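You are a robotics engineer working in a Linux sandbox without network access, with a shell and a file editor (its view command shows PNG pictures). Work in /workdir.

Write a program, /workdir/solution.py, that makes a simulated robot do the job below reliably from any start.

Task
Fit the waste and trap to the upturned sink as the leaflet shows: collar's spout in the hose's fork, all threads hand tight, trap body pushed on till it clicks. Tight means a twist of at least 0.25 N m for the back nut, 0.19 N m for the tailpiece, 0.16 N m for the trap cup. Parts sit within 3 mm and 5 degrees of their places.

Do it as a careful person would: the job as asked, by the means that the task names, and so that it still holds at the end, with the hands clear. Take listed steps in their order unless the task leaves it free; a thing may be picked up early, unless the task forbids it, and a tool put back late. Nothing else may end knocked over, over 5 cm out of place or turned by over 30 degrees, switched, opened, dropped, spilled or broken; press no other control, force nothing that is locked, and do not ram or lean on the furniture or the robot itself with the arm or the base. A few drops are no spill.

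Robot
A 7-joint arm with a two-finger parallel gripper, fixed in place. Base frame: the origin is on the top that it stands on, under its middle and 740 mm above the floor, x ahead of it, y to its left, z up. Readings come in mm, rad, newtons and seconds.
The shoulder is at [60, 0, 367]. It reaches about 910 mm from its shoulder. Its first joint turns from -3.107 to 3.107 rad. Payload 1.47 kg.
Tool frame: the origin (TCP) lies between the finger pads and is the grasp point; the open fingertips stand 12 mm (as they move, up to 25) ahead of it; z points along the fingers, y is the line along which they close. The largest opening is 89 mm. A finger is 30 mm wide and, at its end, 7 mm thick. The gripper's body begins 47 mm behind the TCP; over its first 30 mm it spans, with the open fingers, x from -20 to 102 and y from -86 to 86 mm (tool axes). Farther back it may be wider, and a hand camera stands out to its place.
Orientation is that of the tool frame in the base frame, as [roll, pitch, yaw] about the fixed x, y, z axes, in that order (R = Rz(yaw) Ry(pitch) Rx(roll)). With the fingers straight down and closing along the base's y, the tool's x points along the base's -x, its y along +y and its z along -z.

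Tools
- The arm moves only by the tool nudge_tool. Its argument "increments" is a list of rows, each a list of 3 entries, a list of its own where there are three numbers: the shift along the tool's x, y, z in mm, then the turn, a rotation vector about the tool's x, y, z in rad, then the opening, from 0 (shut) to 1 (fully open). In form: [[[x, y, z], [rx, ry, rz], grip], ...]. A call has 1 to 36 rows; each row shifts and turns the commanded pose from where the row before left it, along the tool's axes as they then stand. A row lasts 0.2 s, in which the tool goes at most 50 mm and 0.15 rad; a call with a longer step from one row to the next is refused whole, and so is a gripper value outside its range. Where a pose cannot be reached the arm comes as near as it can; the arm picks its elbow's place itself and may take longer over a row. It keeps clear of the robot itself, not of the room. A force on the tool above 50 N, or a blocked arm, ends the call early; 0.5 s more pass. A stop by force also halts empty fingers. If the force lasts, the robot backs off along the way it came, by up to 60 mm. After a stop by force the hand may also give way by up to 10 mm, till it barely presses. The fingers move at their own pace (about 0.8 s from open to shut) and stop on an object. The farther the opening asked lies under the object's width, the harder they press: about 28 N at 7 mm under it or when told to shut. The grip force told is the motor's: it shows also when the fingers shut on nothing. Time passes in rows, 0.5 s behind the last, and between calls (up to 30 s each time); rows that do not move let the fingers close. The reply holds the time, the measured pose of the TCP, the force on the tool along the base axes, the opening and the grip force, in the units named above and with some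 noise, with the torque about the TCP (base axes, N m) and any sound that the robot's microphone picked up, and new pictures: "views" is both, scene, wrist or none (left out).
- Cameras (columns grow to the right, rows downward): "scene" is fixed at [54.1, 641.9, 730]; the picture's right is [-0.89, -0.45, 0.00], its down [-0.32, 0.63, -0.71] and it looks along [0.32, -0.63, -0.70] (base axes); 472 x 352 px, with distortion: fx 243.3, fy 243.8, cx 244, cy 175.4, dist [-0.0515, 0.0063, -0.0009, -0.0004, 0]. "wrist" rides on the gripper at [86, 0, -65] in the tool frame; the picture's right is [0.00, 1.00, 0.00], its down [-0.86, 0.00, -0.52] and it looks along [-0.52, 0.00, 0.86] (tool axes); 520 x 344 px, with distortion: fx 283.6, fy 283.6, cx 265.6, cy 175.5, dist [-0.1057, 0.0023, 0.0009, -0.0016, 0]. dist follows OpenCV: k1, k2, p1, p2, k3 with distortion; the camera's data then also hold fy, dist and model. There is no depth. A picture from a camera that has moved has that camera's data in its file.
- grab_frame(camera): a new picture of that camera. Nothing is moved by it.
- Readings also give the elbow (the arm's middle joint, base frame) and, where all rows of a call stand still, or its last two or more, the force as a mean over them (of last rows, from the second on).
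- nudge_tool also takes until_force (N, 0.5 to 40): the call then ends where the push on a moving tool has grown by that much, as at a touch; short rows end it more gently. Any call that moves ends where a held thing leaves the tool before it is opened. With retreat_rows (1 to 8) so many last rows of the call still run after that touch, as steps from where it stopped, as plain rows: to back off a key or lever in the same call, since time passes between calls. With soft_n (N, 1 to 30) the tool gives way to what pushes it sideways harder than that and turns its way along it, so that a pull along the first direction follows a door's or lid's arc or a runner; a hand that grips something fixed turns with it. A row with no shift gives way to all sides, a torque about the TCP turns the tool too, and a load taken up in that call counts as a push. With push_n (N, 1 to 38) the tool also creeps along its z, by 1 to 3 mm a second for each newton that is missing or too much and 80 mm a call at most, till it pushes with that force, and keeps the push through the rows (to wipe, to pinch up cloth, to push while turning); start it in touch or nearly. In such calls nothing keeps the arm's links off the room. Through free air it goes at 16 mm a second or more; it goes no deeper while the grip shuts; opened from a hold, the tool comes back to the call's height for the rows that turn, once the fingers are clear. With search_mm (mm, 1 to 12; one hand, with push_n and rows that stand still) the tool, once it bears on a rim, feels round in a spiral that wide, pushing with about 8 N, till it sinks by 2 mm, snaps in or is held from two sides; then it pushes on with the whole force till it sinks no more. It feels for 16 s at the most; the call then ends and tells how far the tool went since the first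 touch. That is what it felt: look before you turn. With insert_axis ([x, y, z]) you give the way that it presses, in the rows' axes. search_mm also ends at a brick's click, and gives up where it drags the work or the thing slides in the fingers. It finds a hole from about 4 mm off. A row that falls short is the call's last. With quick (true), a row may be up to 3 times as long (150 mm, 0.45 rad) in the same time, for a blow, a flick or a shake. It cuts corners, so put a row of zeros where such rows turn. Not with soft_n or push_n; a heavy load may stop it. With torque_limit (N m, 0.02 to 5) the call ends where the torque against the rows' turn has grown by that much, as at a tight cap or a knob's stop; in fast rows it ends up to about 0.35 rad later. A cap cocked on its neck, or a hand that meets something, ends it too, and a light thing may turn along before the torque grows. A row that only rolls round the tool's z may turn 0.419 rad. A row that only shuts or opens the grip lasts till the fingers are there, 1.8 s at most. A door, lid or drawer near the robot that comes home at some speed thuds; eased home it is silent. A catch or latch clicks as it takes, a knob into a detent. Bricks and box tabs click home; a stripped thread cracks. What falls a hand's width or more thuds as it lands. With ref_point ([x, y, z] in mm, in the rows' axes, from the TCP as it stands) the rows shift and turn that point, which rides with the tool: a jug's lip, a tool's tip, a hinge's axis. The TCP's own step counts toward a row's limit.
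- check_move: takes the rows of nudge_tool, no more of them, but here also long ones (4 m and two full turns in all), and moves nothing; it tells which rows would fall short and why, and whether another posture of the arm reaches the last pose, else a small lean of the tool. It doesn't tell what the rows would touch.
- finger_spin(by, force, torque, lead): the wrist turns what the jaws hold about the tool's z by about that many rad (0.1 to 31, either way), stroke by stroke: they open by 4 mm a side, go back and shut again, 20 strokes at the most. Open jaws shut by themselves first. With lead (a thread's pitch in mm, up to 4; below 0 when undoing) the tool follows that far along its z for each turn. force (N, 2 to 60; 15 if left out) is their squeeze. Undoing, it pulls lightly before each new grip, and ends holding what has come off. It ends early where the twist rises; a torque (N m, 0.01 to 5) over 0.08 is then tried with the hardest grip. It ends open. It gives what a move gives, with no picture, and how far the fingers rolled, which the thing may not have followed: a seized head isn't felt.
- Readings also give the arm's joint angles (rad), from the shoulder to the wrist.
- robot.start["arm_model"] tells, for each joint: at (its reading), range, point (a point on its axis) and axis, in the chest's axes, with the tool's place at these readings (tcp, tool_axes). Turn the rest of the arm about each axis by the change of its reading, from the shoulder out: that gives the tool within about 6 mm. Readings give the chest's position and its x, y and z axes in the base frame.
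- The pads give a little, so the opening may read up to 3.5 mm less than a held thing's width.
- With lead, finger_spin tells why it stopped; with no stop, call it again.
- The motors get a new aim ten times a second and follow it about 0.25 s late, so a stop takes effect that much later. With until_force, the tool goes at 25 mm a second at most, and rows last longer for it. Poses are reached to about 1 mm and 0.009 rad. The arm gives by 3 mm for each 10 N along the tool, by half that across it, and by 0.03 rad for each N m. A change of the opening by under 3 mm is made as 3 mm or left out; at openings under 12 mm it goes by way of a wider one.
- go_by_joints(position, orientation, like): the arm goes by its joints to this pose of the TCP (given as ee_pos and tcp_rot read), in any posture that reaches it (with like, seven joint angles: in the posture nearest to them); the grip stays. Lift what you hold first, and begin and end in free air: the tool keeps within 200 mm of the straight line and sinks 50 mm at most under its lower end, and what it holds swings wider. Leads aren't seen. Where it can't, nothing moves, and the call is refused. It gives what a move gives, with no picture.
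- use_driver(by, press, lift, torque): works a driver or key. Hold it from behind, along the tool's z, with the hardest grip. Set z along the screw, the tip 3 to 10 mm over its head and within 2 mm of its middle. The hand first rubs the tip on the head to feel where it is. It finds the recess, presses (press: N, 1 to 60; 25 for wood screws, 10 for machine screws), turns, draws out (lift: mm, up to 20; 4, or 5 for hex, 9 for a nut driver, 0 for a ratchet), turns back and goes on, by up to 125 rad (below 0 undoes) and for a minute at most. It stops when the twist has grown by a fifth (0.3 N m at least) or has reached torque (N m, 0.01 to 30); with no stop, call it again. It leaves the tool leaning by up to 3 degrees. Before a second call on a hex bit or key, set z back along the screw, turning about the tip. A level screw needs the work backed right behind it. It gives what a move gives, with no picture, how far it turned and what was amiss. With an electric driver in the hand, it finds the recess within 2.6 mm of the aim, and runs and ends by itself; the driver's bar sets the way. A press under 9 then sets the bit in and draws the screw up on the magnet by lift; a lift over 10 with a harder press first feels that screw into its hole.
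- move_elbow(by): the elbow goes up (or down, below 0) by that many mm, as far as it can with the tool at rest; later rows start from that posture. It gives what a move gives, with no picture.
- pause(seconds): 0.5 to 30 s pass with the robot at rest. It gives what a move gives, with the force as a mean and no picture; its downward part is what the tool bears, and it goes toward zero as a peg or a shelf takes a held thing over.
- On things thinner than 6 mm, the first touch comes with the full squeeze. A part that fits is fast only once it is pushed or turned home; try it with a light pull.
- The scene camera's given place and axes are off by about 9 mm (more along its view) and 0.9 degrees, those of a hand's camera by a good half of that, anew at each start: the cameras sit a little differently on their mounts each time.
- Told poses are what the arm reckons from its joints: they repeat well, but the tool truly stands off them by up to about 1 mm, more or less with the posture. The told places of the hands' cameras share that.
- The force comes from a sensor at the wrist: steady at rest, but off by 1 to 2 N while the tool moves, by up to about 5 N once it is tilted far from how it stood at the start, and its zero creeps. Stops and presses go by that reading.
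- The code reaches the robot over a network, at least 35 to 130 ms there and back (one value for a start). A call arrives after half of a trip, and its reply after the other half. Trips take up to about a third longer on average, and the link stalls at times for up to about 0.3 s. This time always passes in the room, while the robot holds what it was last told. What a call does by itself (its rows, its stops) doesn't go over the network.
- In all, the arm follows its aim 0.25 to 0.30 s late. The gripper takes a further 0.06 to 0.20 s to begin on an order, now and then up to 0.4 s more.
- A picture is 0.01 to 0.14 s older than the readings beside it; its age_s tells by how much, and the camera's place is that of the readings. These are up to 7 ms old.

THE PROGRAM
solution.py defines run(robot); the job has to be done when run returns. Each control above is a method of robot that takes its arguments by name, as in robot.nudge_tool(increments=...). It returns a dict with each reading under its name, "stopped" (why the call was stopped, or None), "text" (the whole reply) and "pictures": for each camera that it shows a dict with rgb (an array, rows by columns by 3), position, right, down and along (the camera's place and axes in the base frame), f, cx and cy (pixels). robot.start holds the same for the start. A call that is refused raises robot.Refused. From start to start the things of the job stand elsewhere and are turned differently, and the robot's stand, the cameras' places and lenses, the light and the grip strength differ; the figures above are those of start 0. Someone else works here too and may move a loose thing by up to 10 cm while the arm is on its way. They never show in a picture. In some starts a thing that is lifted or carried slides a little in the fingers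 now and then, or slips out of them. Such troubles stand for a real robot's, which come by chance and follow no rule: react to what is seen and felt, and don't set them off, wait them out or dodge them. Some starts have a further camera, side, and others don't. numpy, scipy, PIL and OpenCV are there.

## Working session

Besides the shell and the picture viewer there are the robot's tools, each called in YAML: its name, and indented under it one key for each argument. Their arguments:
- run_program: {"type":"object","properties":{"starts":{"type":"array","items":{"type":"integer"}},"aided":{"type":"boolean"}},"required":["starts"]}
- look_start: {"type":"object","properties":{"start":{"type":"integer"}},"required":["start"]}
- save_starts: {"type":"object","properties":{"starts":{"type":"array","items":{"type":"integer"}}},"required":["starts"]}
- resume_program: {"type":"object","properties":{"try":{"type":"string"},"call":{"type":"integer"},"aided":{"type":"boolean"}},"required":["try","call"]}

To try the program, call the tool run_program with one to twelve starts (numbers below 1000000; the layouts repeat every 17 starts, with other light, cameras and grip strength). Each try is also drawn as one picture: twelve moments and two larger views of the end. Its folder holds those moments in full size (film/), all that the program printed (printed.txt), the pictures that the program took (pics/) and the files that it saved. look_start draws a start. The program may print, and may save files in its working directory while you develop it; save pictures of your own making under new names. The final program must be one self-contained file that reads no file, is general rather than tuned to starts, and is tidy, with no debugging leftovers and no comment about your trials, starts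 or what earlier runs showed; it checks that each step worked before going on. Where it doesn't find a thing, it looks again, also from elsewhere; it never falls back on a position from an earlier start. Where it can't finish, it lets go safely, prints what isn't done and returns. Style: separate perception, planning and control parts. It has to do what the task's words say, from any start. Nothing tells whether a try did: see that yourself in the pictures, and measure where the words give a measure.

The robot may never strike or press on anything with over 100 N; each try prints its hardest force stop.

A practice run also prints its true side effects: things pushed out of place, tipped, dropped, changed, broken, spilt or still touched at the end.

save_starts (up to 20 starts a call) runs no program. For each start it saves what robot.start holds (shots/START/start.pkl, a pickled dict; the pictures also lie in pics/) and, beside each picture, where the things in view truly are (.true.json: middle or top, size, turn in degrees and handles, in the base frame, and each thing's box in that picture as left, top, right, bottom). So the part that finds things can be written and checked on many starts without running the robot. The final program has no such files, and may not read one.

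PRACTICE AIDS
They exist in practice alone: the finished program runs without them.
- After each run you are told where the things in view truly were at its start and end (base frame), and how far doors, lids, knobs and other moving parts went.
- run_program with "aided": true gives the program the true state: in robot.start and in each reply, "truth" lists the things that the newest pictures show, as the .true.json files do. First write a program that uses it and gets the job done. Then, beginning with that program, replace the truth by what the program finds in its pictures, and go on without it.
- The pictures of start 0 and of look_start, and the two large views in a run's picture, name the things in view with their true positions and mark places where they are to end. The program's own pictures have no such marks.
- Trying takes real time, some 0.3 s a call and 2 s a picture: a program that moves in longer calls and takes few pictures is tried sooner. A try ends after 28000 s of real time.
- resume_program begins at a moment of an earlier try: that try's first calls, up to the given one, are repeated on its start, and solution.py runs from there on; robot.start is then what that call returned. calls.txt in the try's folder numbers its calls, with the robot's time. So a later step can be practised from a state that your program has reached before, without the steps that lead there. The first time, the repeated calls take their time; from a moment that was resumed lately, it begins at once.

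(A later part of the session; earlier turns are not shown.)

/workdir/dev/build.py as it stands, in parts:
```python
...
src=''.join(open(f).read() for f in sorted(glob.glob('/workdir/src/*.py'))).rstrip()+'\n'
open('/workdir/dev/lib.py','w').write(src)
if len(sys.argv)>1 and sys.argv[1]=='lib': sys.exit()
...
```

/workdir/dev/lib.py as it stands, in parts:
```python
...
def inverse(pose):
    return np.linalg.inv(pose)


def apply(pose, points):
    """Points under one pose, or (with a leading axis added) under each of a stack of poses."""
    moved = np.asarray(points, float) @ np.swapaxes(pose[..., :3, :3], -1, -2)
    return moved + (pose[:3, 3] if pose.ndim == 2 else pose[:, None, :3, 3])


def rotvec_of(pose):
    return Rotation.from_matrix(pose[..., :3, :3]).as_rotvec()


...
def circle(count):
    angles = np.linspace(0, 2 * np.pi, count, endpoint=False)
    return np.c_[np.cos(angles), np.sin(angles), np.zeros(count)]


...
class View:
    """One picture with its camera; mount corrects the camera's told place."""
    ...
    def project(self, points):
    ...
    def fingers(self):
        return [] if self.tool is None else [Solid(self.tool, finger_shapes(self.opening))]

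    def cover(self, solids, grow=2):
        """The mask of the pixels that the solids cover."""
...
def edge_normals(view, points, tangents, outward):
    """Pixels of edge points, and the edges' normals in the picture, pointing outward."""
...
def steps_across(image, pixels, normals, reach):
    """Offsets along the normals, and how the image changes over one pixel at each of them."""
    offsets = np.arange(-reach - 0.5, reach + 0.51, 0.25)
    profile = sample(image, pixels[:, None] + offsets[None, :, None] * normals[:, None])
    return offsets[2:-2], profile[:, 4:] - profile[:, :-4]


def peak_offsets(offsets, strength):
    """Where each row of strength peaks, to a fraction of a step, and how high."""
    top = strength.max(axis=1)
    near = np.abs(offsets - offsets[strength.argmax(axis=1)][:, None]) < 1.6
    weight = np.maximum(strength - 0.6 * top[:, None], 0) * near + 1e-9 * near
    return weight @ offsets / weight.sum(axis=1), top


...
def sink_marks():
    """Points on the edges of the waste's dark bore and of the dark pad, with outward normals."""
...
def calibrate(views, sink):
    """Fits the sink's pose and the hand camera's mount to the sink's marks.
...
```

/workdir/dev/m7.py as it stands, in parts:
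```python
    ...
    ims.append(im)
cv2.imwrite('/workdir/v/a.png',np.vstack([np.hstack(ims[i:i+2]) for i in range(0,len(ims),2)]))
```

run_program:
  starts: [0,10]
  aided: true

```text
start 0: the program ran to its end; ended at 104 s after 64 calls; force stops 0; side effects: none; picture: runs/020_start0/film.png
truly, at the start (base frame, mm): waste seal middle [315.0, -190.0, 30.0], turned 90.0 degrees; overflow collar middle [352.0, -299.0, 29.0], turned 120.0 degrees; fibre washer middle [393.0, -192.0, 28.0], turned 93.0 degrees; dip tube middle [433.0, 469.0, 54.0], turned -92.0 degrees; back nut middle [208.0, -166.0, 25.0], turned 30.0 degrees; tailpiece middle [242.0, -253.0, 51.0], turned 87.0 degrees; trap body middle [403.0, 349.0, 36.0], turned -173.0 degrees; trap cup middle [171.0, 427.0, 44.0], turned -123.0 degrees
truly, at the end (base frame, mm): overflow collar middle [352.0, -299.0, 29.0], turned 120.0 degrees; dip tube middle [433.0, 469.0, 54.0], turned -92.0 degrees; tailpiece middle [242.0, -253.0, 51.0], turned 87.0 degrees; trap body middle [403.0, 349.0, 36.0], turned -173.0 degrees; trap cup middle [171.0, 427.0, 44.0], turned -123.0 degrees; leaflet middle [-85.0, 435.0, 133.0], turned 94.0 degrees
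[312. 116.] [296. 104.] [295.7 105.8] [np.float64(1.0)]
sink [289.35 109.91] [ 0.    0.   89.89] mount [-0.7   5.09 14.01] [0.35 0.07 0.12] [1.   1.   1.   1.   0.95] 25.9
103.5 27

start 10: the program ran to its end; ended at 107 s after 66 calls; force stops 0; side effects: none; picture: runs/020_start10/film.png
truly, at the start (base frame, mm): waste seal middle [301.0, -216.0, 30.0], turned 45.0 degrees; overflow collar middle [232.0, -280.0, 29.0], turned -149.0 degrees; fibre washer middle [361.0, -293.0, 28.0], turned 48.0 degrees; dip tube middle [763.0, -17.0, 36.0], turned -41.0 degrees; back nut middle [242.0, -125.0, 25.0], turned 168.0 degrees; tailpiece middle [156.0, -173.0, 51.0], turned -118.0 degrees; trap body middle [707.0, 127.0, 43.0], turned -34.0 degrees; trap cup middle [810.0, 223.0, 44.0], turned -103.0 degrees
truly, at the end (base frame, mm): waste seal middle [301.0, -216.0, 30.0], turned 45.0 degrees; overflow collar middle [232.0, -280.0, 29.0], turned -149.0 degrees; fibre washer middle [361.0, -293.0, 28.0], turned 48.0 degrees; dip tube middle [763.0, -17.0, 36.0], turned -41.0 degrees; back nut middle [242.0, -125.0, 25.0], turned 168.0 degrees; tailpiece middle [156.0, -173.0, 51.0], turned -118.0 degrees; trap body middle [707.0, 127.0, 43.0], turned -34.0 degrees; trap cup middle [810.0, 223.0, 44.0], turned -103.0 degrees; leaflet middle [454.0, 477.0, 133.0], turned 38.0 degrees
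[504.  24.] [492.  12.] [495.6  14. ] [np.float64(1.0)]
sink [496.05  13.9 ] [ 0.    0.   44.75] mount [1.53 0.84 4.04] [ 0.02 -0.35  0.42] [1.   1.   0.61 0.98 1.  ] 26.0
107.4 27
```

run_program:
  starts: [1,2,3,4,5,6,7,8,9,11,12,13]
  aided: true

```text
start 1: the program ran to its end; ended at 99 s after 63 calls; force stops 0; side effects: none; picture: runs/021_start1/film.png
truly, at the start (base frame, mm): waste seal middle [344.0, -81.0, 27.0], turned 93.0 degrees; overflow collar middle [500.0, -169.0, 29.0], turned -116.0 degrees; fibre washer middle [451.0, -43.0, 28.0], turned 93.0 degrees; dip tube middle [468.0, 564.0, 54.0], turned 96.0 degrees; back nut middle [263.0, -51.0, 25.0], turned 8.0 degrees; tailpiece middle [389.0, -215.0, 33.0], turned 1.0 degrees; trap body middle [365.0, 595.0, 60.0], turned 90.0 degrees; trap cup middle [257.0, 633.0, 44.0], turned 97.0 degrees
truly, at the end (base frame, mm): waste seal middle [344.0, -81.0, 27.0], turned 93.0 degrees; overflow collar middle [500.0, -169.0, 29.0], turned -116.0 degrees; fibre washer middle [451.0, -43.0, 28.0], turned 93.0 degrees; dip tube middle [468.0, 564.0, 54.0], turned 96.0 degrees; back nut middle [263.0, -51.0, 25.0], turned 8.0 degrees; tailpiece middle [389.0, -215.0, 33.0], turned 1.0 degrees; trap body middle [365.0, 595.0, 60.0], turned 90.0 degrees; trap cup middle [257.0, 633.0, 44.0], turned 97.0 degrees; leaflet middle [-36.0, 493.0, 133.0], turned 100.0 degrees
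[348. 268.] [340. 260.] [340.  263.6] [np.float64(1.0)]
sink [339.47 259.6 ] [ 0.    0.   89.95] mount [ 2.12  1.69 -6.19] [ 0.31 -0.46 -0.24] [1.   1.   1.   0.85 0.97] 19.3
99.4 27

start 2: the program ran to its end; ended at 112 s after 65 calls; force stops 0; side effects: none; picture: runs/021_start2/film.png
truly, at the start (base frame, mm): waste seal middle [230.0, -286.0, 30.0], turned 45.0 degrees; overflow collar middle [192.0, -379.0, 29.0], turned -73.0 degrees; fibre washer middle [294.0, -350.0, 28.0], turned 45.0 degrees; dip tube middle [514.0, 193.0, 36.0], turned 168.0 degrees; back nut middle [162.0, -198.0, 25.0], turned 117.0 degrees; tailpiece middle [125.0, -294.0, 51.0], turned 47.0 degrees; trap body middle [719.0, -4.0, 35.0], turned -34.0 degrees; trap cup middle [572.0, 302.0, 34.0], turned 72.0 degrees
truly, at the end (base frame, mm): waste seal middle [230.0, -286.0, 30.0], turned 45.0 degrees; overflow collar middle [192.0, -379.0, 29.0], turned -73.0 degrees; fibre washer middle [294.0, -350.0, 28.0], turned 45.0 degrees; dip tube middle [514.0, 193.0, 36.0], turned 168.0 degrees; back nut middle [162.0, -198.0, 25.0], turned 117.0 degrees; tailpiece middle [125.0, -294.0, 51.0], turned 47.0 degrees; trap cup middle [572.0, 302.0, 34.0], turned 72.0 degrees; leaflet middle [312.0, 412.0, 133.0], turned 63.0 degrees
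[432. -60.] [424. -60.] [425.9 -52.4] [np.float64(1.0)]
sink [423.49 -56.93] [ 0.    0.   44.87] mount [ 3.02  2.46 -2.51] [ 0.33 -0.24 -0.05] [1. 1. 1. 1. 1.] 23.3
112.4 27

start 3: the program ran to its end; ended at 104 s after 64 calls; force stops 0; side effects: none; picture: runs/021_start3/film.png
truly, at the start (base frame, mm): waste seal middle [366.0, -178.0, 27.0], turned 88.0 degrees; overflow collar middle [419.0, -331.0, 11.0], turned -110.0 degrees; fibre washer middle [443.0, -181.0, 25.0], turned 91.0 degrees; dip tube middle [403.0, 541.0, 54.0], turned -176.0 degrees; back nut middle [267.0, -162.0, 25.0], turned 28.0 degrees; tailpiece middle [272.0, -317.0, 41.0], turned -42.0 degrees; trap body middle [453.0, 422.0, 42.0], turned -80.0 degrees; trap cup middle [298.0, 509.0, 44.0], turned 170.0 degrees
truly, at the end (base frame, mm): waste seal middle [366.0, -178.0, 27.0], turned 88.0 degrees; overflow collar middle [419.0, -331.0, 11.0], turned -110.0 degrees; fibre washer middle [443.0, -181.0, 25.0], turned 91.0 degrees; dip tube middle [403.0, 541.0, 54.0], turned -176.0 degrees; back nut middle [267.0, -162.0, 25.0], turned 28.0 degrees; tailpiece middle [272.0, -317.0, 41.0], turned -42.0 degrees; trap body middle [453.0, 422.0, 42.0], turned -80.0 degrees; trap cup middle [298.0, 509.0, 44.0], turned 170.0 degrees; leaflet middle [29.0, 482.0, 133.0], turned 97.0 degrees
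[344. 168.] [340. 164.] [342.4 173.8] [np.float64(1.0)]
sink [341.   160.55] [ 0.    0.   89.92] mount [ 1.59 -2.91 -5.76] [-0.34 -0.2   0.32] [1.   1.   1.   0.95 1.  ] 18.9
103.6 27

start 4: the program ran to its end; ended at 96 s after 58 calls; force stops 0; side effects: none; picture: runs/021_start4/film.png
truly, at the start (base frame, mm): waste seal middle [143.0, -359.0, 27.0], turned 40.0 degrees; overflow collar middle [179.0, -521.0, 29.0], turned -167.0 degrees; fibre washer middle [227.0, -429.0, 28.0], turned 43.0 degrees; dip tube middle [637.0, -69.0, 26.0], turned 109.0 degrees; back nut middle [32.0, -293.0, 25.0], turned 67.0 degrees; tailpiece middle [49.0, -441.0, 51.0], turned -142.0 degrees; trap body middle [503.0, 213.0, 35.0], turned -145.0 degrees; trap cup middle [669.0, 60.0, 44.0], turned -92.0 degrees
truly, at the end (base frame, mm): waste seal middle [143.0, -359.0, 27.0], turned 40.0 degrees; overflow collar middle [179.0, -521.0, 29.0], turned -167.0 degrees; fibre washer middle [227.0, -429.0, 28.0], turned 43.0 degrees; dip tube middle [637.0, -69.0, 26.0], turned 109.0 degrees; back nut middle [32.0, -293.0, 25.0], turned 67.0 degrees; tailpiece middle [49.0, -441.0, 51.0], turned -142.0 degrees; trap body middle [503.0, 213.0, 35.0], turned -145.0 degrees; trap cup middle [669.0, 60.0, 44.0], turned -92.0 degrees; leaflet middle [321.0, 326.0, 133.0], turned 56.0 degrees
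[ 368. -116.] [ 356. -132.] [ 364.8 -122.5] [np.float64(1.0)]
sink [ 354.16 -127.2 ] [ 0.    0.   45.14] mount [ 2.01 -5.26  6.8 ] [0.2  0.26 0.21] [0.96 0.88 0.99 0.96 0.94] 17.2
95.6 27

start 5: the program ran to its end; ended at 105 s after 63 calls; force stops 0; side effects: none; picture: runs/021_start5/film.png
truly, at the start (base frame, mm): waste seal middle [354.0, -141.0, 30.0], turned 89.0 degrees; overflow collar middle [421.0, -256.0, 29.0], turned -3.0 degrees; fibre washer middle [458.0, -172.0, 26.0], turned 97.0 degrees; dip tube middle [270.0, 401.0, 36.0], turned 112.0 degrees; back nut middle [270.0, -151.0, 25.0], turned 98.0 degrees; tailpiece middle [274.0, -269.0, 51.0], turned -22.0 degrees; trap body middle [329.0, 554.0, 43.0], turned -103.0 degrees; trap cup middle [494.0, 529.0, 44.0], turned -54.0 degrees
truly, at the end (base frame, mm): waste seal middle [354.0, -141.0, 30.0], turned 89.0 degrees; overflow collar middle [421.0, -256.0, 29.0], turned -3.0 degrees; fibre washer middle [458.0, -172.0, 26.0], turned 97.0 degrees; dip tube middle [270.0, 401.0, 36.0], turned 112.0 degrees; back nut middle [270.0, -151.0, 25.0], turned 98.0 degrees; tailpiece middle [274.0, -269.0, 51.0], turned -22.0 degrees; trap body middle [329.0, 554.0, 43.0], turned -103.0 degrees; trap cup middle [494.0, 529.0, 44.0], turned -54.0 degrees
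[332. 180.] [340. 156.] [340.7 164.3] [np.float64(1.0)]
sink [340.14 159.4 ] [ 0.    0.   90.24] mount [-2.02  0.51  9.72] [ 0.01  0.33 -0.08] [1. 1. 1. 1. 1.] 18.0
105.3 27

start 6: the program ran to its end; ended at 109 s after 63 calls; force stops 0; side effects: none; picture: runs/021_start6/film.png
truly, at the start (base frame, mm): waste seal middle [362.0, -176.0, 27.0], turned 86.0 degrees; overflow collar middle [481.0, -305.0, 21.0], turned 76.0 degrees; fibre washer middle [443.0, -142.0, 28.0], turned 88.0 degrees; dip tube middle [434.0, 387.0, 36.0], turned -88.0 degrees; back nut middle [314.0, -318.0, 7.0], turned -159.0 degrees; tailpiece middle [223.0, -73.0, 41.0], turned -14.0 degrees; trap body middle [470.0, 609.0, 35.0], turned 68.0 degrees; trap cup middle [237.0, 498.0, 44.0], turned -69.0 degrees
truly, at the end (base frame, mm): waste seal middle [362.0, -176.0, 27.0], turned 86.0 degrees; dip tube middle [434.0, 387.0, 36.0], turned -88.0 degrees; back nut middle [314.0, -318.0, 7.0], turned -159.0 degrees; tailpiece middle [223.0, -73.0, 41.0], turned -14.0 degrees; trap body middle [470.0, 609.0, 35.0], turned 68.0 degrees; trap cup middle [237.0, 498.0, 44.0], turned -69.0 degrees; leaflet middle [-14.0, 448.0, 133.0], turned 97.0 degrees
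[340. 152.] [348. 160.] [344.9 163.8] [np.float64(1.0)]
sink [340.3  160.53] [ 0.   0.  90.1] mount [ 3.51 -0.46  5.  ] [0.1  0.43 0.1 ] [1.   1.   1.   0.99 0.99] 19.7
108.9 27

start 7: the program ran to its end; ended at 101 s after 60 calls; force stops 0; side effects: none; picture: runs/021_start7/film.png
truly, at the start (base frame, mm): waste seal middle [365.0, -140.0, 30.0], turned 90.0 degrees; overflow collar middle [479.0, -249.0, 29.0], turned 172.0 degrees; fibre washer middle [455.0, -140.0, 28.0], turned 90.0 degrees; dip tube middle [469.0, 385.0, 32.0], turned -15.0 degrees; back nut middle [274.0, -111.0, 25.0], turned -7.0 degrees; tailpiece middle [229.0, -307.0, 41.0], turned -3.0 degrees; trap body middle [351.0, 542.0, 60.0], turned -110.0 degrees; trap cup middle [233.0, 545.0, 44.0], turned -163.0 degrees
truly, at the end (base frame, mm): dip tube middle [469.0, 385.0, 32.0], turned -15.0 degrees; tailpiece middle [229.0, -307.0, 41.0], turned -3.0 degrees; trap body middle [351.0, 542.0, 60.0], turned -110.0 degrees; trap cup middle [233.0, 545.0, 44.0], turned -163.0 degrees; leaflet middle [-70.0, 470.0, 133.0], turned 91.0 degrees
[344. 156.] [336. 164.] [336.4 164.2] [np.float64(1.0)]
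sink [339.75 159.89] [ 0.    0.   90.03] mount [ 0.65  1.35 -4.94] [-0.49  0.02  0.1 ] [1. 1. 1. 1. 1.] 20.9
101.4 27

start 8: the program ran to its end; ended at 94 s after 59 calls; force stops 0; side effects: none; picture: runs/021_start8/film.png
truly, at the start (base frame, mm): waste seal middle [355.0, 47.0, 27.0], turned 88.0 degrees; overflow collar middle [397.0, -110.0, 11.0], turned 22.0 degrees; fibre washer middle [455.0, 60.0, 28.0], turned 90.0 degrees; dip tube middle [423.0, 699.0, 54.0], turned -90.0 degrees; back nut middle [265.0, 101.0, 25.0], turned 72.0 degrees; tailpiece middle [292.0, -78.0, 51.0], turned 146.0 degrees; trap body middle [448.0, 626.0, 41.0], turned 2.0 degrees; trap cup middle [210.0, 608.0, 34.0], turned -156.0 degrees
truly, at the end (base frame, mm): back nut middle [265.0, 101.0, 25.0], turned 72.0 degrees; trap body middle [448.0, 626.0, 41.0], turned 2.0 degrees; trap cup middle [210.0, 608.0, 34.0], turned -156.0 degrees; leaflet middle [26.0, 735.0, 133.0], turned 86.0 degrees
[332. 368.] [332. 360.] [334.1 358.8] [np.float64(1.0)]
sink [339.65 359.96] [ 0.    0.   89.94] mount [-0.29  4.69  3.78] [-0.05 -0.62 -0.06] [1. 1. 1. 1. 1.] 18.5
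94.4 27

start 9: the program ran to its end; ended at 109 s after 61 calls; force stops 0; side effects: none; picture: runs/021_start9/film.png
truly, at the start (base frame, mm): waste seal middle [230.0, -286.0, 30.0], turned 45.0 degrees; overflow collar middle [230.0, -395.0, 29.0], turned 133.0 degrees; fibre washer middle [294.0, -350.0, 28.0], turned 45.0 degrees; dip tube middle [554.0, 136.0, 36.0], turned 90.0 degrees; back nut middle [160.0, -339.0, 25.0], turned 136.0 degrees; tailpiece middle [109.0, -424.0, 33.0], turned 68.0 degrees; trap body middle [679.0, 163.0, 60.0], turned 45.0 degrees; trap cup middle [735.0, 73.0, 44.0], turned 68.0 degrees
truly, at the end (base frame, mm): waste seal middle [230.0, -286.0, 30.0], turned 45.0 degrees; overflow collar middle [230.0, -395.0, 29.0], turned 133.0 degrees; fibre washer middle [294.0, -350.0, 28.0], turned 45.0 degrees; dip tube middle [554.0, 136.0, 36.0], turned 90.0 degrees; back nut middle [160.0, -339.0, 25.0], turned 136.0 degrees; tailpiece middle [109.0, -424.0, 33.0], turned 68.0 degrees; trap body middle [679.0, 163.0, 60.0], turned 45.0 degrees; trap cup middle [735.0, 73.0, 44.0], turned 68.0 degrees
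[412. -52.] [424. -52.] [430.7 -50.6] [np.float64(1.0)]
sink [425.24 -56.47] [ 0.    0.   45.11] mount [ -2.11   0.94 -16.85] [-0.5   0.42 -0.56] [1.   1.   1.   0.95 1.  ] 18.4
109.0 27

start 11: the program ran to its end; ended at 104 s after 63 calls; force stops 0; side effects: none; picture: runs/021_start11/film.png
truly, at the start (base frame, mm): waste seal middle [301.0, -216.0, 30.0], turned 45.0 degrees; overflow collar middle [216.0, -292.0, 29.0], turned 88.0 degrees; fibre washer middle [352.0, -287.0, 28.0], turned 45.0 degrees; dip tube middle [774.0, 156.0, 54.0], turned -147.0 degrees; back nut middle [290.0, -105.0, 25.0], turned -28.0 degrees; tailpiece middle [454.0, -310.0, 41.0], turned 127.0 degrees; trap body middle [749.0, 233.0, 60.0], turned 45.0 degrees; trap cup middle [610.0, 229.0, 44.0], turned -105.0 degrees
truly, at the end (base frame, mm): waste seal middle [301.0, -216.0, 30.0], turned 45.0 degrees; overflow collar middle [216.0, -292.0, 29.0], turned 88.0 degrees; fibre washer middle [352.0, -287.0, 28.0], turned 45.0 degrees; dip tube middle [774.0, 156.0, 54.0], turned -147.0 degrees; back nut middle [290.0, -105.0, 25.0], turned -28.0 degrees; tailpiece middle [454.0, -310.0, 41.0], turned 127.0 degrees; trap body middle [749.0, 233.0, 60.0], turned 45.0 degrees; trap cup middle [610.0, 229.0, 44.0], turned -105.0 degrees; leaflet middle [507.0, 465.0, 133.0], turned 46.0 degrees
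[492.  24.] [492.  12.] [499.3  15.3] [np.float64(1.0)]
sink [495.34  13.18] [ 0.    0.   44.88] mount [ 0.05 -1.18  9.43] [ 0.01 -0.12  0.27] [1.   1.   1.   0.94 1.  ] 20.8
103.9 27

start 12: the program ran to its end; ended at 96 s after 58 calls; force stops 0; side effects: none; picture: runs/021_start12/film.png
truly, at the start (base frame, mm): waste seal middle [60.0, -365.0, 30.0], turned 0.0 degrees; overflow collar middle [-37.0, -433.0, 29.0], turned 8.0 degrees; fibre washer middle [60.0, -455.0, 28.0], turned 0.0 degrees; dip tube middle [729.0, -459.0, 54.0], turned 61.0 degrees; back nut middle [-5.0, -280.0, 25.0], turned -43.0 degrees; tailpiece middle [-115.0, -295.0, 33.0], turned -31.0 degrees; trap body middle [714.0, -298.0, 43.0], turned 19.0 degrees; trap cup middle [658.0, -449.0, 44.0], turned -103.0 degrees
truly, at the end (base frame, mm): waste seal middle [60.0, -365.0, 30.0], turned 0.0 degrees; overflow collar middle [-37.0, -433.0, 29.0], turned 8.0 degrees; fibre washer middle [60.0, -455.0, 28.0], turned 0.0 degrees; dip tube middle [729.0, -459.0, 54.0], turned 61.0 degrees; back nut middle [-5.0, -280.0, 25.0], turned -43.0 degrees; tailpiece middle [-115.0, -295.0, 33.0], turned -31.0 degrees; trap body middle [714.0, -298.0, 43.0], turned 19.0 degrees; trap cup middle [658.0, -449.0, 44.0], turned -103.0 degrees
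[ 352. -340.] [ 352. -344.] [ 360.4 -342.3] [np.float64(1.0)]
sink [ 360.5  -340.14] [ 0.    0.   -0.11] mount [1.74 2.5  5.51] [-0.69  0.06  0.14] [1.   1.   1.   0.95 1.  ] 17.5
95.7 27

start 13: the program ran to its end; ended at 117 s after 65 calls; force stops 0; side effects: none; picture: runs/021_start13/film.png
truly, at the start (base frame, mm): waste seal middle [276.0, -133.0, 22.0], turned 79.0 degrees; overflow collar middle [482.0, -276.0, 11.0], turned -58.0 degrees; fibre washer middle [455.0, -90.0, 28.0], turned 90.0 degrees; dip tube middle [311.0, 429.0, 36.0], turned 139.0 degrees; back nut middle [383.0, -268.0, 7.0], turned -48.0 degrees; tailpiece middle [203.0, -303.0, 24.0], turned 160.0 degrees; trap body middle [406.0, 637.0, 43.0], turned 15.0 degrees; trap cup middle [434.0, 522.0, 44.0], turned 41.0 degrees
truly, at the end (base frame, mm): overflow collar middle [482.0, -276.0, 11.0], turned -58.0 degrees; dip tube middle [311.0, 429.0, 36.0], turned 139.0 degrees; trap body middle [406.0, 637.0, 43.0], turned 15.0 degrees; trap cup middle [434.0, 522.0, 44.0], turned 41.0 degrees; leaflet middle [90.0, 659.0, 133.0], turned 81.0 degrees
[348. 204.] [344. 208.] [342.6 214.2] [np.float64(1.0)]
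sink [340.1  211.52] [ 0.    0.   90.34] mount [ 1.68 -2.49  1.36] [-0.62  0.21 -0.17] [1.   1.   1.   0.94 0.99] 20.1
117.0 27
```

run_program:
  starts: [14,15,16,17,21,23,32,30]
  aided: true

```text
start 14: the program ran to its end; ended at 103 s after 62 calls; force stops 0; side effects: none; picture: runs/022_start14/film.png
truly, at the start (base frame, mm): waste seal middle [320.0, 96.0, 30.0], turned 91.0 degrees; overflow collar middle [385.0, -18.0, 29.0], turned -58.0 degrees; fibre washer middle [396.0, 95.0, 24.0], turned 92.0 degrees; dip tube middle [143.0, 628.0, 36.0], turned -8.0 degrees; back nut middle [211.0, 123.0, 25.0], turned 91.0 degrees; tailpiece middle [194.0, 27.0, 51.0], turned 56.0 degrees; trap body middle [229.0, 693.0, 43.0], turned -2.0 degrees; trap cup middle [428.0, 641.0, 44.0], turned 138.0 degrees
truly, at the end (base frame, mm): waste seal middle [320.0, 96.0, 30.0], turned 91.0 degrees; overflow collar middle [385.0, -18.0, 29.0], turned -58.0 degrees; fibre washer middle [396.0, 95.0, 24.0], turned 92.0 degrees; dip tube middle [143.0, 628.0, 36.0], turned -8.0 degrees; back nut middle [211.0, 123.0, 25.0], turned 91.0 degrees; tailpiece middle [194.0, 27.0, 51.0], turned 56.0 degrees; trap body middle [229.0, 693.0, 43.0], turned -2.0 degrees; trap cup middle [428.0, 641.0, 44.0], turned 138.0 degrees
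[284. 424.] [288. 412.] [287.1 411.4] [np.float64(1.0)]
sink [289.39 409.2 ] [ 0.    0.   90.22] mount [-0.76  3.65 -8.34] [ 0.08 -0.22  0.34] [0.89 1.   1.   1.   0.98] 21.6
103.2 27

start 15: the program ran to its end; ended at 119 s after 66 calls; force stops 0; side effects: none; picture: runs/022_start15/film.png
truly, at the start (base frame, mm): waste seal middle [365.0, -190.0, 30.0], turned 90.0 degrees; overflow collar middle [388.0, -314.0, 29.0], turned -112.0 degrees; fibre washer middle [443.0, -203.0, 25.0], turned 87.0 degrees; dip tube middle [276.0, 351.0, 26.0], turned -8.0 degrees; back nut middle [227.0, -147.0, 19.0], turned -117.0 degrees; tailpiece middle [281.0, -282.0, 51.0], turned -116.0 degrees; trap body middle [407.0, 491.0, 43.0], turned -54.0 degrees; trap cup middle [227.0, 350.0, 34.0], turned 109.0 degrees
truly, at the end (base frame, mm): waste seal middle [365.0, -190.0, 30.0], turned 90.0 degrees; overflow collar middle [388.0, -314.0, 29.0], turned -112.0 degrees; fibre washer middle [443.0, -203.0, 25.0], turned 87.0 degrees; dip tube middle [276.0, 351.0, 26.0], turned -8.0 degrees; back nut middle [227.0, -147.0, 19.0], turned -117.0 degrees; tailpiece middle [281.0, -282.0, 51.0], turned -116.0 degrees; trap body middle [407.0, 491.0, 43.0], turned -54.0 degrees; trap cup middle [227.0, 350.0, 34.0], turned 109.0 degrees; leaflet middle [-27.0, 448.0, 133.0], turned 90.0 degrees
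[336.  72.] [344. 108.] [341.9 111.7] [np.float64(1.0)]
sink [340.63 109.84] [ 0.    0.   89.88] mount [-0.92  2.78  1.95] [-0.27  0.16 -0.11] [0.88 0.99 0.95 1.   0.98] 26.2
119.2 27

start 16: the program ran to its end; ended at 106 s after 65 calls; force stops 0; side effects: none; picture: runs/022_start16/film.png
truly, at the start (base frame, mm): waste seal middle [296.0, -107.0, 22.0], turned 101.0 degrees; overflow collar middle [522.0, -251.0, 11.0], turned 71.0 degrees; fibre washer middle [449.0, -123.0, 26.0], turned 91.0 degrees; dip tube middle [522.0, 442.0, 36.0], turned 102.0 degrees; back nut middle [319.0, -285.0, 7.0], turned -44.0 degrees; tailpiece middle [428.0, -274.0, 33.0], turned -106.0 degrees; trap body middle [526.0, 575.0, 33.0], turned -121.0 degrees; trap cup middle [264.0, 510.0, 44.0], turned -48.0 degrees
truly, at the end (base frame, mm): waste seal middle [296.0, -107.0, 22.0], turned 101.0 degrees; dip tube middle [522.0, 442.0, 36.0], turned 102.0 degrees; back nut middle [319.0, -285.0, 7.0], turned -44.0 degrees; tailpiece middle [428.0, -274.0, 33.0], turned -106.0 degrees; trap body middle [526.0, 575.0, 33.0], turned -121.0 degrees; trap cup middle [264.0, 510.0, 44.0], turned -48.0 degrees; leaflet middle [-18.0, 510.0, 133.0], turned 79.0 degrees
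[344. 224.] [336. 212.] [337.5 212.6] [np.float64(1.0)]
sink [339.67 209.85] [ 0.    0.   89.97] mount [2.19 0.74 4.09] [-0.32 -0.31 -0.65] [1. 1. 1. 1. 1.] 19.1
106.1 27

start 17: the program ran to its end; ended at 110 s after 65 calls; force stops 0; side effects: none; picture: runs/022_start17/film.png
truly, at the start (base frame, mm): waste seal middle [315.0, -190.0, 30.0], turned 90.0 degrees; overflow collar middle [352.0, -299.0, 29.0], turned 120.0 degrees; fibre washer middle [393.0, -192.0, 28.0], turned 93.0 degrees; dip tube middle [433.0, 469.0, 54.0], turned -92.0 degrees; back nut middle [208.0, -166.0, 25.0], turned 30.0 degrees; tailpiece middle [242.0, -253.0, 51.0], turned 87.0 degrees; trap body middle [403.0, 349.0, 36.0], turned -173.0 degrees; trap cup middle [171.0, 427.0, 44.0], turned -123.0 degrees
truly, at the end (base frame, mm): overflow collar middle [352.0, -299.0, 29.0], turned 120.0 degrees; dip tube middle [433.0, 469.0, 54.0], turned -92.0 degrees; tailpiece middle [242.0, -253.0, 51.0], turned 87.0 degrees; trap body middle [403.0, 349.0, 36.0], turned -173.0 degrees; trap cup middle [171.0, 427.0, 44.0], turned -123.0 degrees; leaflet middle [-85.0, 435.0, 133.0], turned 94.0 degrees
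[308.  96.] [292. 112.] [287.6 112.6] [np.float64(1.0)]
sink [289.6  110.03] [ 0.   0.  90.1] mount [ 1.86 -0.28 -6.77] [-0.4  -0.09  0.26] [1.   1.   1.   1.   0.95] 27.5
110.1 27

start 21: the program ran to its end; ended at 105 s after 61 calls; force stops 0; side effects: none; picture: runs/022_start21/film.png
truly, at the start (base frame, mm): waste seal middle [143.0, -359.0, 27.0], turned 40.0 degrees; overflow collar middle [179.0, -521.0, 29.0], turned -167.0 degrees; fibre washer middle [227.0, -429.0, 28.0], turned 43.0 degrees; dip tube middle [637.0, -69.0, 26.0], turned 109.0 degrees; back nut middle [32.0, -293.0, 25.0], turned 67.0 degrees; tailpiece middle [49.0, -441.0, 51.0], turned -142.0 degrees; trap body middle [503.0, 213.0, 35.0], turned -145.0 degrees; trap cup middle [669.0, 60.0, 44.0], turned -92.0 degrees
truly, at the end (base frame, mm): waste seal middle [143.0, -359.0, 27.0], turned 40.0 degrees; overflow collar middle [179.0, -521.0, 29.0], turned -167.0 degrees; fibre washer middle [227.0, -429.0, 28.0], turned 43.0 degrees; dip tube middle [637.0, -69.0, 26.0], turned 109.0 degrees; back nut middle [32.0, -293.0, 25.0], turned 67.0 degrees; tailpiece middle [49.0, -441.0, 51.0], turned -142.0 degrees; trap body middle [503.0, 213.0, 35.0], turned -145.0 degrees; trap cup middle [669.0, 60.0, 44.0], turned -92.0 degrees; leaflet middle [321.0, 326.0, 133.0], turned 56.0 degrees
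[ 352. -124.] [ 352. -136.] [ 357.4 -128.4] [np.float64(1.0)]
sink [ 352.98 -130.92] [ 0.   0.  43.8] mount [ 3.74 -4.91  1.15] [-0.46 -0.17  0.77] [0.69 0.75 0.98 0.62 0.62] 20.0
104.6 27

start 23: the program ran to its end; ended at 115 s after 66 calls; force stops 0; side effects: none; picture: runs/022_start23/film.png
truly, at the start (base frame, mm): waste seal middle [362.0, -176.0, 27.0], turned 86.0 degrees; overflow collar middle [481.0, -305.0, 21.0], turned 76.0 degrees; fibre washer middle [443.0, -142.0, 28.0], turned 88.0 degrees; dip tube middle [434.0, 387.0, 36.0], turned -88.0 degrees; back nut middle [314.0, -318.0, 7.0], turned -159.0 degrees; tailpiece middle [223.0, -73.0, 41.0], turned -14.0 degrees; trap body middle [470.0, 609.0, 35.0], turned 68.0 degrees; trap cup middle [237.0, 498.0, 44.0], turned -69.0 degrees
truly, at the end (base frame, mm): waste seal middle [362.0, -176.0, 27.0], turned 86.0 degrees; fibre washer middle [443.0, -142.0, 28.0], turned 88.0 degrees; dip tube middle [434.0, 387.0, 36.0], turned -88.0 degrees; back nut middle [314.0, -318.0, 7.0], turned -159.0 degrees; tailpiece middle [223.0, -73.0, 41.0], turned -14.0 degrees; trap cup middle [237.0, 498.0, 44.0], turned -69.0 degrees; leaflet middle [-14.0, 448.0, 133.0], turned 97.0 degrees
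[340. 152.] [340. 160.] [341.9 161.7] [np.float64(1.0)]
sink [339.91 160.5 ] [ 0.    0.   90.04] mount [0.75 0.07 6.53] [ 0.1   0.2  -0.22] [1. 1. 1. 1. 1.] 25.6
115.3 27

start 32: the program ran to its end; ended at 112 s after 64 calls; force stops 0; side effects: none; picture: runs/022_start32/film.png
truly, at the start (base frame, mm): waste seal middle [365.0, -190.0, 30.0], turned 90.0 degrees; overflow collar middle [388.0, -314.0, 29.0], turned -112.0 degrees; fibre washer middle [443.0, -203.0, 25.0], turned 87.0 degrees; dip tube middle [276.0, 351.0, 26.0], turned -8.0 degrees; back nut middle [227.0, -147.0, 19.0], turned -117.0 degrees; tailpiece middle [281.0, -282.0, 51.0], turned -116.0 degrees; trap body middle [407.0, 491.0, 43.0], turned -54.0 degrees; trap cup middle [227.0, 350.0, 34.0], turned 109.0 degrees
truly, at the end (base frame, mm): dip tube middle [276.0, 351.0, 26.0], turned -8.0 degrees; back nut middle [227.0, -147.0, 19.0], turned -117.0 degrees; trap body middle [407.0, 491.0, 43.0], turned -54.0 degrees; trap cup middle [227.0, 350.0, 34.0], turned 109.0 degrees; leaflet middle [-27.0, 448.0, 133.0], turned 90.0 degrees
[332. 112.] [336. 112.] [337.2 119.5] [np.float64(1.0)]
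sink [339.15 109.34] [ 0.   0.  89.8] mount [-2.02  3.77 -3.98] [0.18 0.26 0.53] [1.   0.98 1.   0.89 0.96] 20.3
111.7 27

start 30: the program ran to its end; ended at 116 s after 65 calls; force stops 0; side effects: none; picture: runs/022_start30/film.png
truly, at the start (base frame, mm): waste seal middle [276.0, -133.0, 22.0], turned 79.0 degrees; overflow collar middle [482.0, -276.0, 11.0], turned -58.0 degrees; fibre washer middle [455.0, -90.0, 28.0], turned 90.0 degrees; dip tube middle [311.0, 429.0, 36.0], turned 139.0 degrees; back nut middle [383.0, -268.0, 7.0], turned -49.0 degrees; tailpiece middle [203.0, -303.0, 24.0], turned 160.0 degrees; trap body middle [406.0, 637.0, 43.0], turned 15.0 degrees; trap cup middle [434.0, 522.0, 44.0], turned 41.0 degrees
truly, at the end (base frame, mm): overflow collar middle [482.0, -276.0, 11.0], turned -58.0 degrees; dip tube middle [311.0, 429.0, 36.0], turned 139.0 degrees; trap body middle [406.0, 637.0, 43.0], turned 15.0 degrees; trap cup middle [434.0, 522.0, 44.0], turned 41.0 degrees; leaflet middle [90.0, 659.0, 133.0], turned 81.0 degrees
[340. 228.] [340. 208.] [339.7 212.1] [np.float64(1.0)]
sink [340.85 209.56] [ 0.    0.   89.74] mount [0.35 0.68 7.04] [ 0.12 -0.21  0.31] [1.   1.   1.   0.98 1.  ] 20.9
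115.7 27
```

```bash
cd /workdir && cat > dev/data.py <<'EOF'
import sys,glob,pickle,time; sys.path.insert(0,'/workdir/dev')
from lib import *
np.set_printoptions(precision=2,suppress=True,linewidth=170)
SURVEYS={int(f.split('start')[1].split('/')[0]):f for f in sorted(glob.glob('/workdir/runs/02[012]_*/views.pkl'))}
def load(s):
    D=pickle.load(open(SURVEYS[s],'rb'))
    for v in D['views']: v['v']=View(v['pic'],D['mount'],v['tool'],v['w'])
    D['get']=lambda *tags:[v['v'] for v in D['views'] if v['tag'] in tags]
    return D
def grid(ims,cols,fn='/workdir/v/a.png'):
    ims=list(ims)
    while len(ims)%cols: ims.append(ims[0]*0)
    cv2.imwrite(fn,np.vstack([np.hstack(ims[i:i+cols]) for i in range(0,len(ims),cols)]))
def bgr(v): return np.ascontiguousarray(v.rgb[...,::-1]).astype(np.uint8)
def label(im,t): cv2.putText(im,str(t),(4,16),0,.5,(0,255,0),1,cv2.LINE_AA); return im
EOF
cat > dev/t2.py <<'EOF'
from data import *
ims=[]
for s in (21,10,13):
    D=load(s); P,_=sink_marks()
    for v in D['get']('first','cal')[:4]:
        im=bgr(v)
        for p in v.project(apply(D['sink'],P)): cv2.circle(im,tuple(np.rint(p).astype(int)),0,(0,255,0),-1)
        m=v.cover(v.fingers(),0).astype(np.uint8); cv2.drawContours(im,cv2.findContours(m,0,1)[0],-1,(0,0,255),1)
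        ims.append(im)
grid(ims,4)
EOF
python3 dev/t2.py
```

```text
(no output)
```

View /workdir/v/a.png

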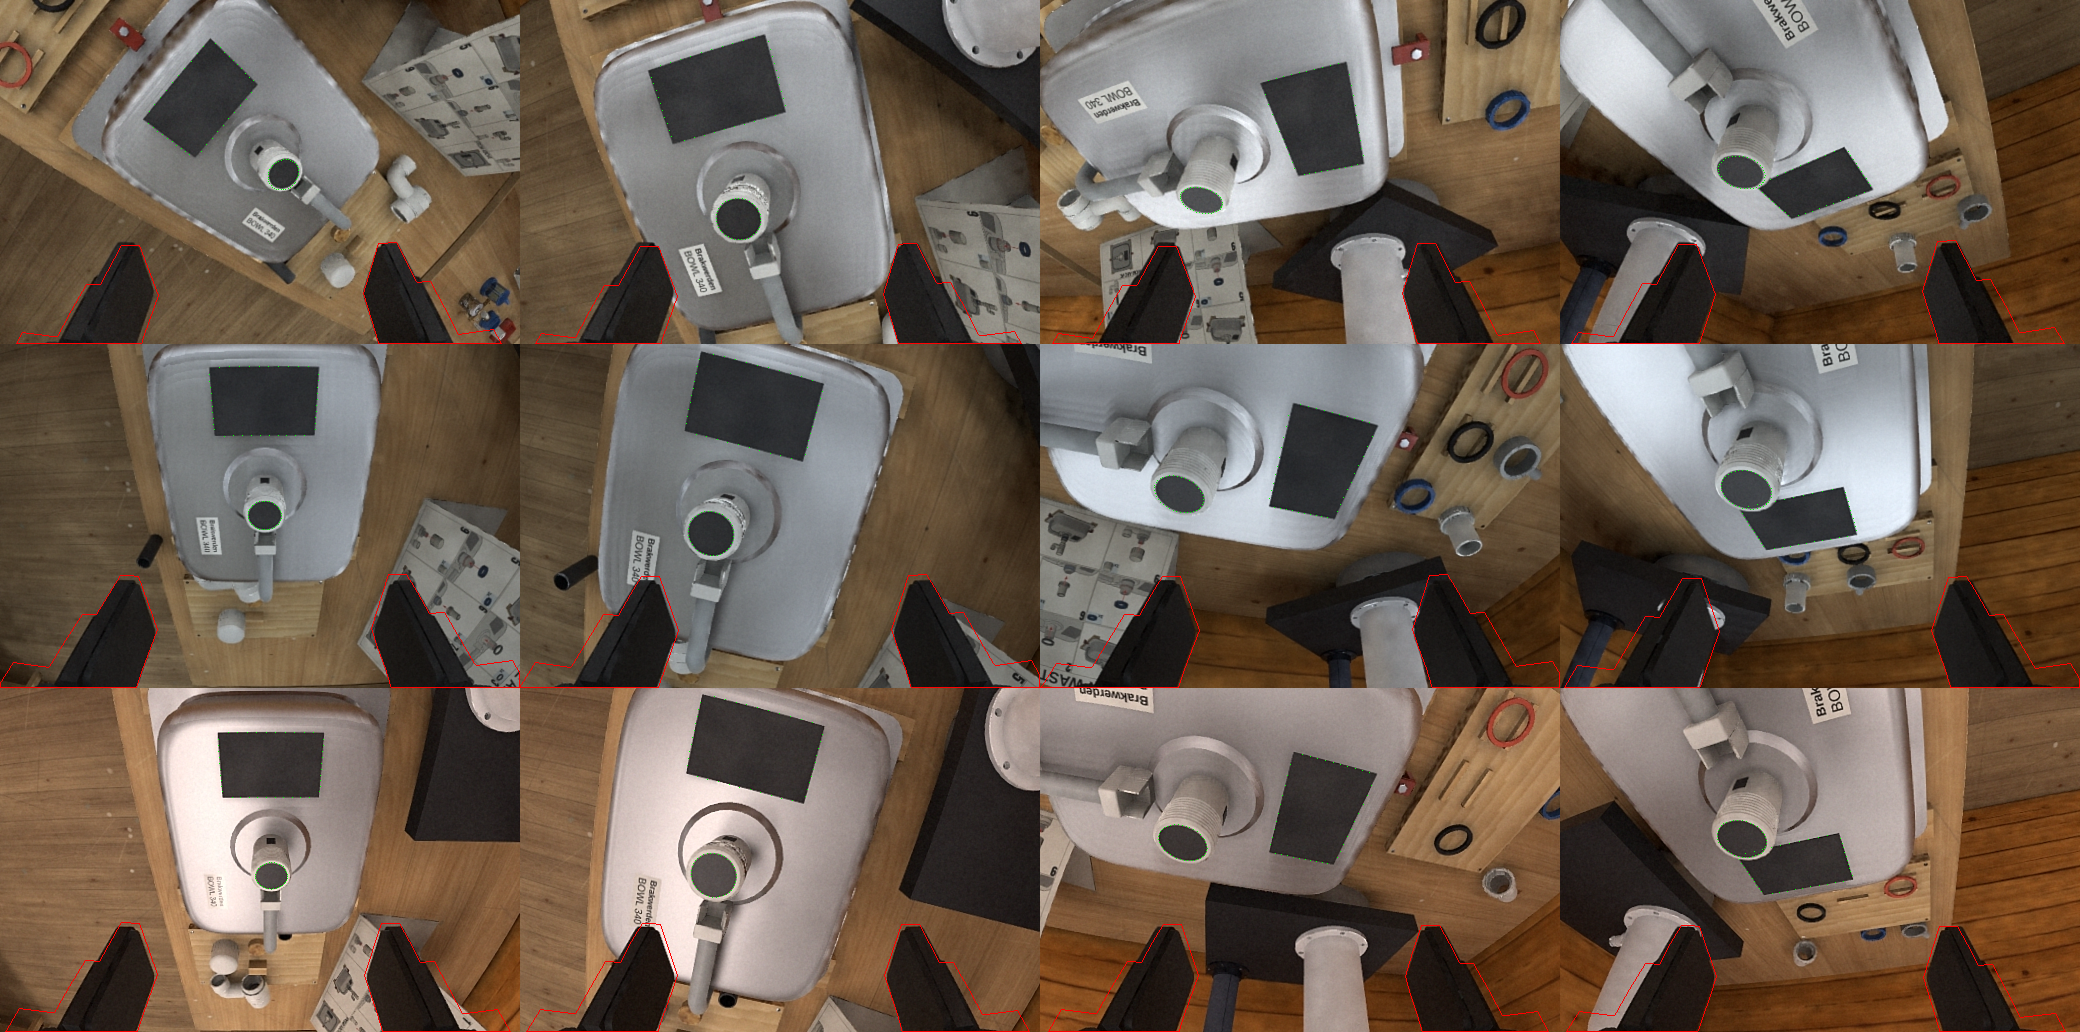

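```bash
cd /workdir && cat > dev/t3.py <<'EOF'
from data import *
for s in (21,4,13,10):
    D=load(s); V=D['get']('first','cal'); print(s,D['sink'][:2,3])
    k,m,sh=calibrate(V,D['sink']); print(' again',k[:2,3],np.degrees(rotvec_of(k))[2].round(2),m[:3,3],np.degrees(rotvec_of(m)),np.round(sh,2))
    P,O=sink_marks(); out=O@k[:3,:3].T
    for v,d in zip(V,D['views']):
        px,n=edge_normals(v,apply(k,P),np.cross(Z,out),out); off,_=peak_offsets(*steps_across(v.smooth.mean(2),px,n,3))
        print('   ',d['q'],d['pic'].get('age_s'),'bore',np.linalg.lstsq(np.c_[n[:40],np.ones(40)],off[:40],rcond=None)[0],'pad',off[40:].reshape(4,10)[:,[1,8]].ravel(), (inverse(d['tool'])@v.told)[:3,3])
EOF
python3 dev/t3.py
```

```text
21 [ 352.98 -130.92]
 again [ 352.98 -130.92] 43.8 [ 3.72 -4.9   1.16] [-0.46 -0.16  0.77] [0.69 0.75 0.99 0.64 0.62]
    [-0.76 -0.23 -0.01  2.11  0.11  1.58  2.36] 0.036 bore [ 0.44 -1.29 -0.25] pad [-0.29 -0.79  0.16  0.04  0.28 -0.08 -0.53 -0.58] [ 86.76  -0.28 -65.56]
    [-0.24 -0.45  0.    2.5  -0.21  1.31  2.46] 0.042 bore [ 0.05  0.13 -0.06] pad [ 0.14 -0.45 -1.38 -1.8  -0.04 -0.29  1.51  1.24] [ 86.58   0.02 -65.15]
    [-0.73 -0.18 -0.05  2.27  0.06  1.29  0.25] 0.028 bore [ 0.26 -0.39 -0.22] pad [-0.04 -0.47  0.21  0.28 -0.22 -0.83  0.18 -0.28] [ 86.29   0.38 -64.87]
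    [-0.48 -0.08  0.1   2.18 -0.15  1.25 -0.58] 0.036 bore [-1.68 -0.85 -0.08] pad [ 0.2   0.29 -0.05  0.04  0.73  0.87 -0.11 -0.27] [ 85.71  -0.   -65.03]
    [-0.08 -0.57 -0.01  2.65 -0.29  1.06 -1.52] 0.031 bore [0.26 0.26 0.13] pad [ 2.88 -0.14 -1.53 -1.74  0.75  1.01  1.84  2.17] [ 85.75  -0.51 -65.14]
4 [ 354.16 -127.2 ]
 again [ 354.16 -127.2 ] 45.13 [ 2.01 -5.25  6.8 ] [0.2  0.26 0.22] [0.95 0.88 0.99 0.96 0.94]
    [-0.71 -0.21 -0.01  2.08  0.12  1.58  2.4 ] 0.086 bore [ 0.1  -0.24 -0.32] pad [-0.78 -0.72 -0.17 -0.15 -0.06  0.02 -0.66 -0.64] [ 85.89   0.63 -65.21]
    [-0.22 -0.42  0.01  2.48 -0.2   1.31  2.48] 0.084 bore [-0.    0.09 -0.09] pad [-0.85 -0.88 -0.35 -0.31  0.31  0.24 -0.19 -0.06] [ 86.13   0.11 -65.26]
    [-0.7  -0.17 -0.05  2.27  0.07  1.29  0.27] 0.109 bore [-0.15  0.25 -0.39] pad [-0.34 -0.3   0.25  0.23 -0.05  0.09  0.02  0.03] [ 85.84  -0.4  -65.37]
    [-0.47 -0.06  0.1   2.15 -0.14  1.26 -0.57] 0.081 bore [-0.31 -0.11 -0.27] pad [ 0.11 -1.46  0.42  0.12  0.19  0.25 -0.16 -0.06] [ 86.74  -0.23 -65.29]
    [-0.08 -0.55  0.01  2.63 -0.28  1.06 -1.5 ] 0.113 bore [ 0.39 -0.04 -0.29] pad [ 2.82  0.23 -0.12 -0.12  0.23  0.46  0.15 -1.78] [ 86.45   0.82 -65.22]
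13 [340.1  211.52]
 again [340.1  211.53] 90.34 [ 1.67 -2.49  1.36] [-0.62  0.21 -0.17] [1.   1.   1.   0.94 0.99]
    [ 0.39 -0.56  0.02  2.39  0.01  1.31  1.98] 0.02 bore [-0.09  0.16 -0.06] pad [ 0.21  0.19 -0.05 -0.16  0.08  0.09 -0.04 -0.03] [ 85.77  -0.23 -65.37]
    [ 0.83 -0.4   0.06  2.47 -0.23  1.26  2.29] 0.048 bore [-0.05 -0.05  0.11] pad [-0.24 -0.3   0.13  0.1  -0.1  -0.28 -0.47 -0.43] [ 86.23  -0.12 -65.31]
    [ 0.43 -0.14 -0.05  2.23  0.02  1.3   0.11] 0.019 bore [-0.08  0.18 -0.  ] pad [ 0.06 -0.08  0.04 -0.01 -0.18 -0.06  0.55  0.42] [ 86.47  -0.27 -65.53]
    [ 0.57 -0.03  0.09  2.12 -0.15  1.26 -0.58] 0.048 bore [ 0.28  0.08 -0.03] pad [ 0.56 -2.06 -0.1  -0.24  0.02  0.16  0.11  0.08] [ 86.83   0.4  -65.11]
    [ 0.88 -0.45  0.05  2.56 -0.27  1.02 -1.55] 0.042 bore [-0.2  -0.06  0.  ] pad [0.55 0.46 0.32 0.2  0.04 0.12 0.04 0.1 ] [ 86.34   0.55 -65.19]
10 [496.05  13.9 ]
 again [496.05  13.9 ] 44.76 [1.52 0.84 4.04] [ 0.02 -0.35  0.41] [1.   1.   0.59 0.98 1.  ]
    [-0.13 -0.29  0.05  2.18  0.01  1.25  2.27] 0.035 bore [-0.   -0.17 -0.14] pad [ 0.02 -0.16  0.   -0.    0.06  0.22 -0.2   0.08] [ 85.62   0.16 -64.93]
    [ 0.2  -0.08  0.03  2.16 -0.22  1.27  2.41] 0.035 bore [-0.08  0.23  0.01] pad [-0.2  -0.12 -0.28 -0.29 -0.13 -0.06  0.01  0.32] [ 85.96   0.02 -65.34]
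    [-0.02  0.05 -0.2   2.01  0.09  1.31  0.27] 0.052 bore [ 1.04  0.07 -0.12] pad [-1.41 -1.2  -0.04  0.18  0.76  0.87 -0.2  -0.05] [ 86.07  -0.36 -65.22]
    [ 0.07  0.24 -0.06  1.78 -0.11  1.34 -0.48] 0.037 bore [-0.5  -0.45 -0.07] pad [ 0.24  2.96 -0.08 -0.05 -0.03  0.27 -0.42 -0.4 ] [ 86.96  -0.12 -65.24]
    [ 0.17 -0.11  0.09  2.25 -0.28  1.02 -1.41] 0.052 bore [0.08 0.06 0.03] pad [-0.    0.31  0.05 -0.08  0.05  0.39  0.33  0.36] [ 86.74   0.2  -65.29]
```

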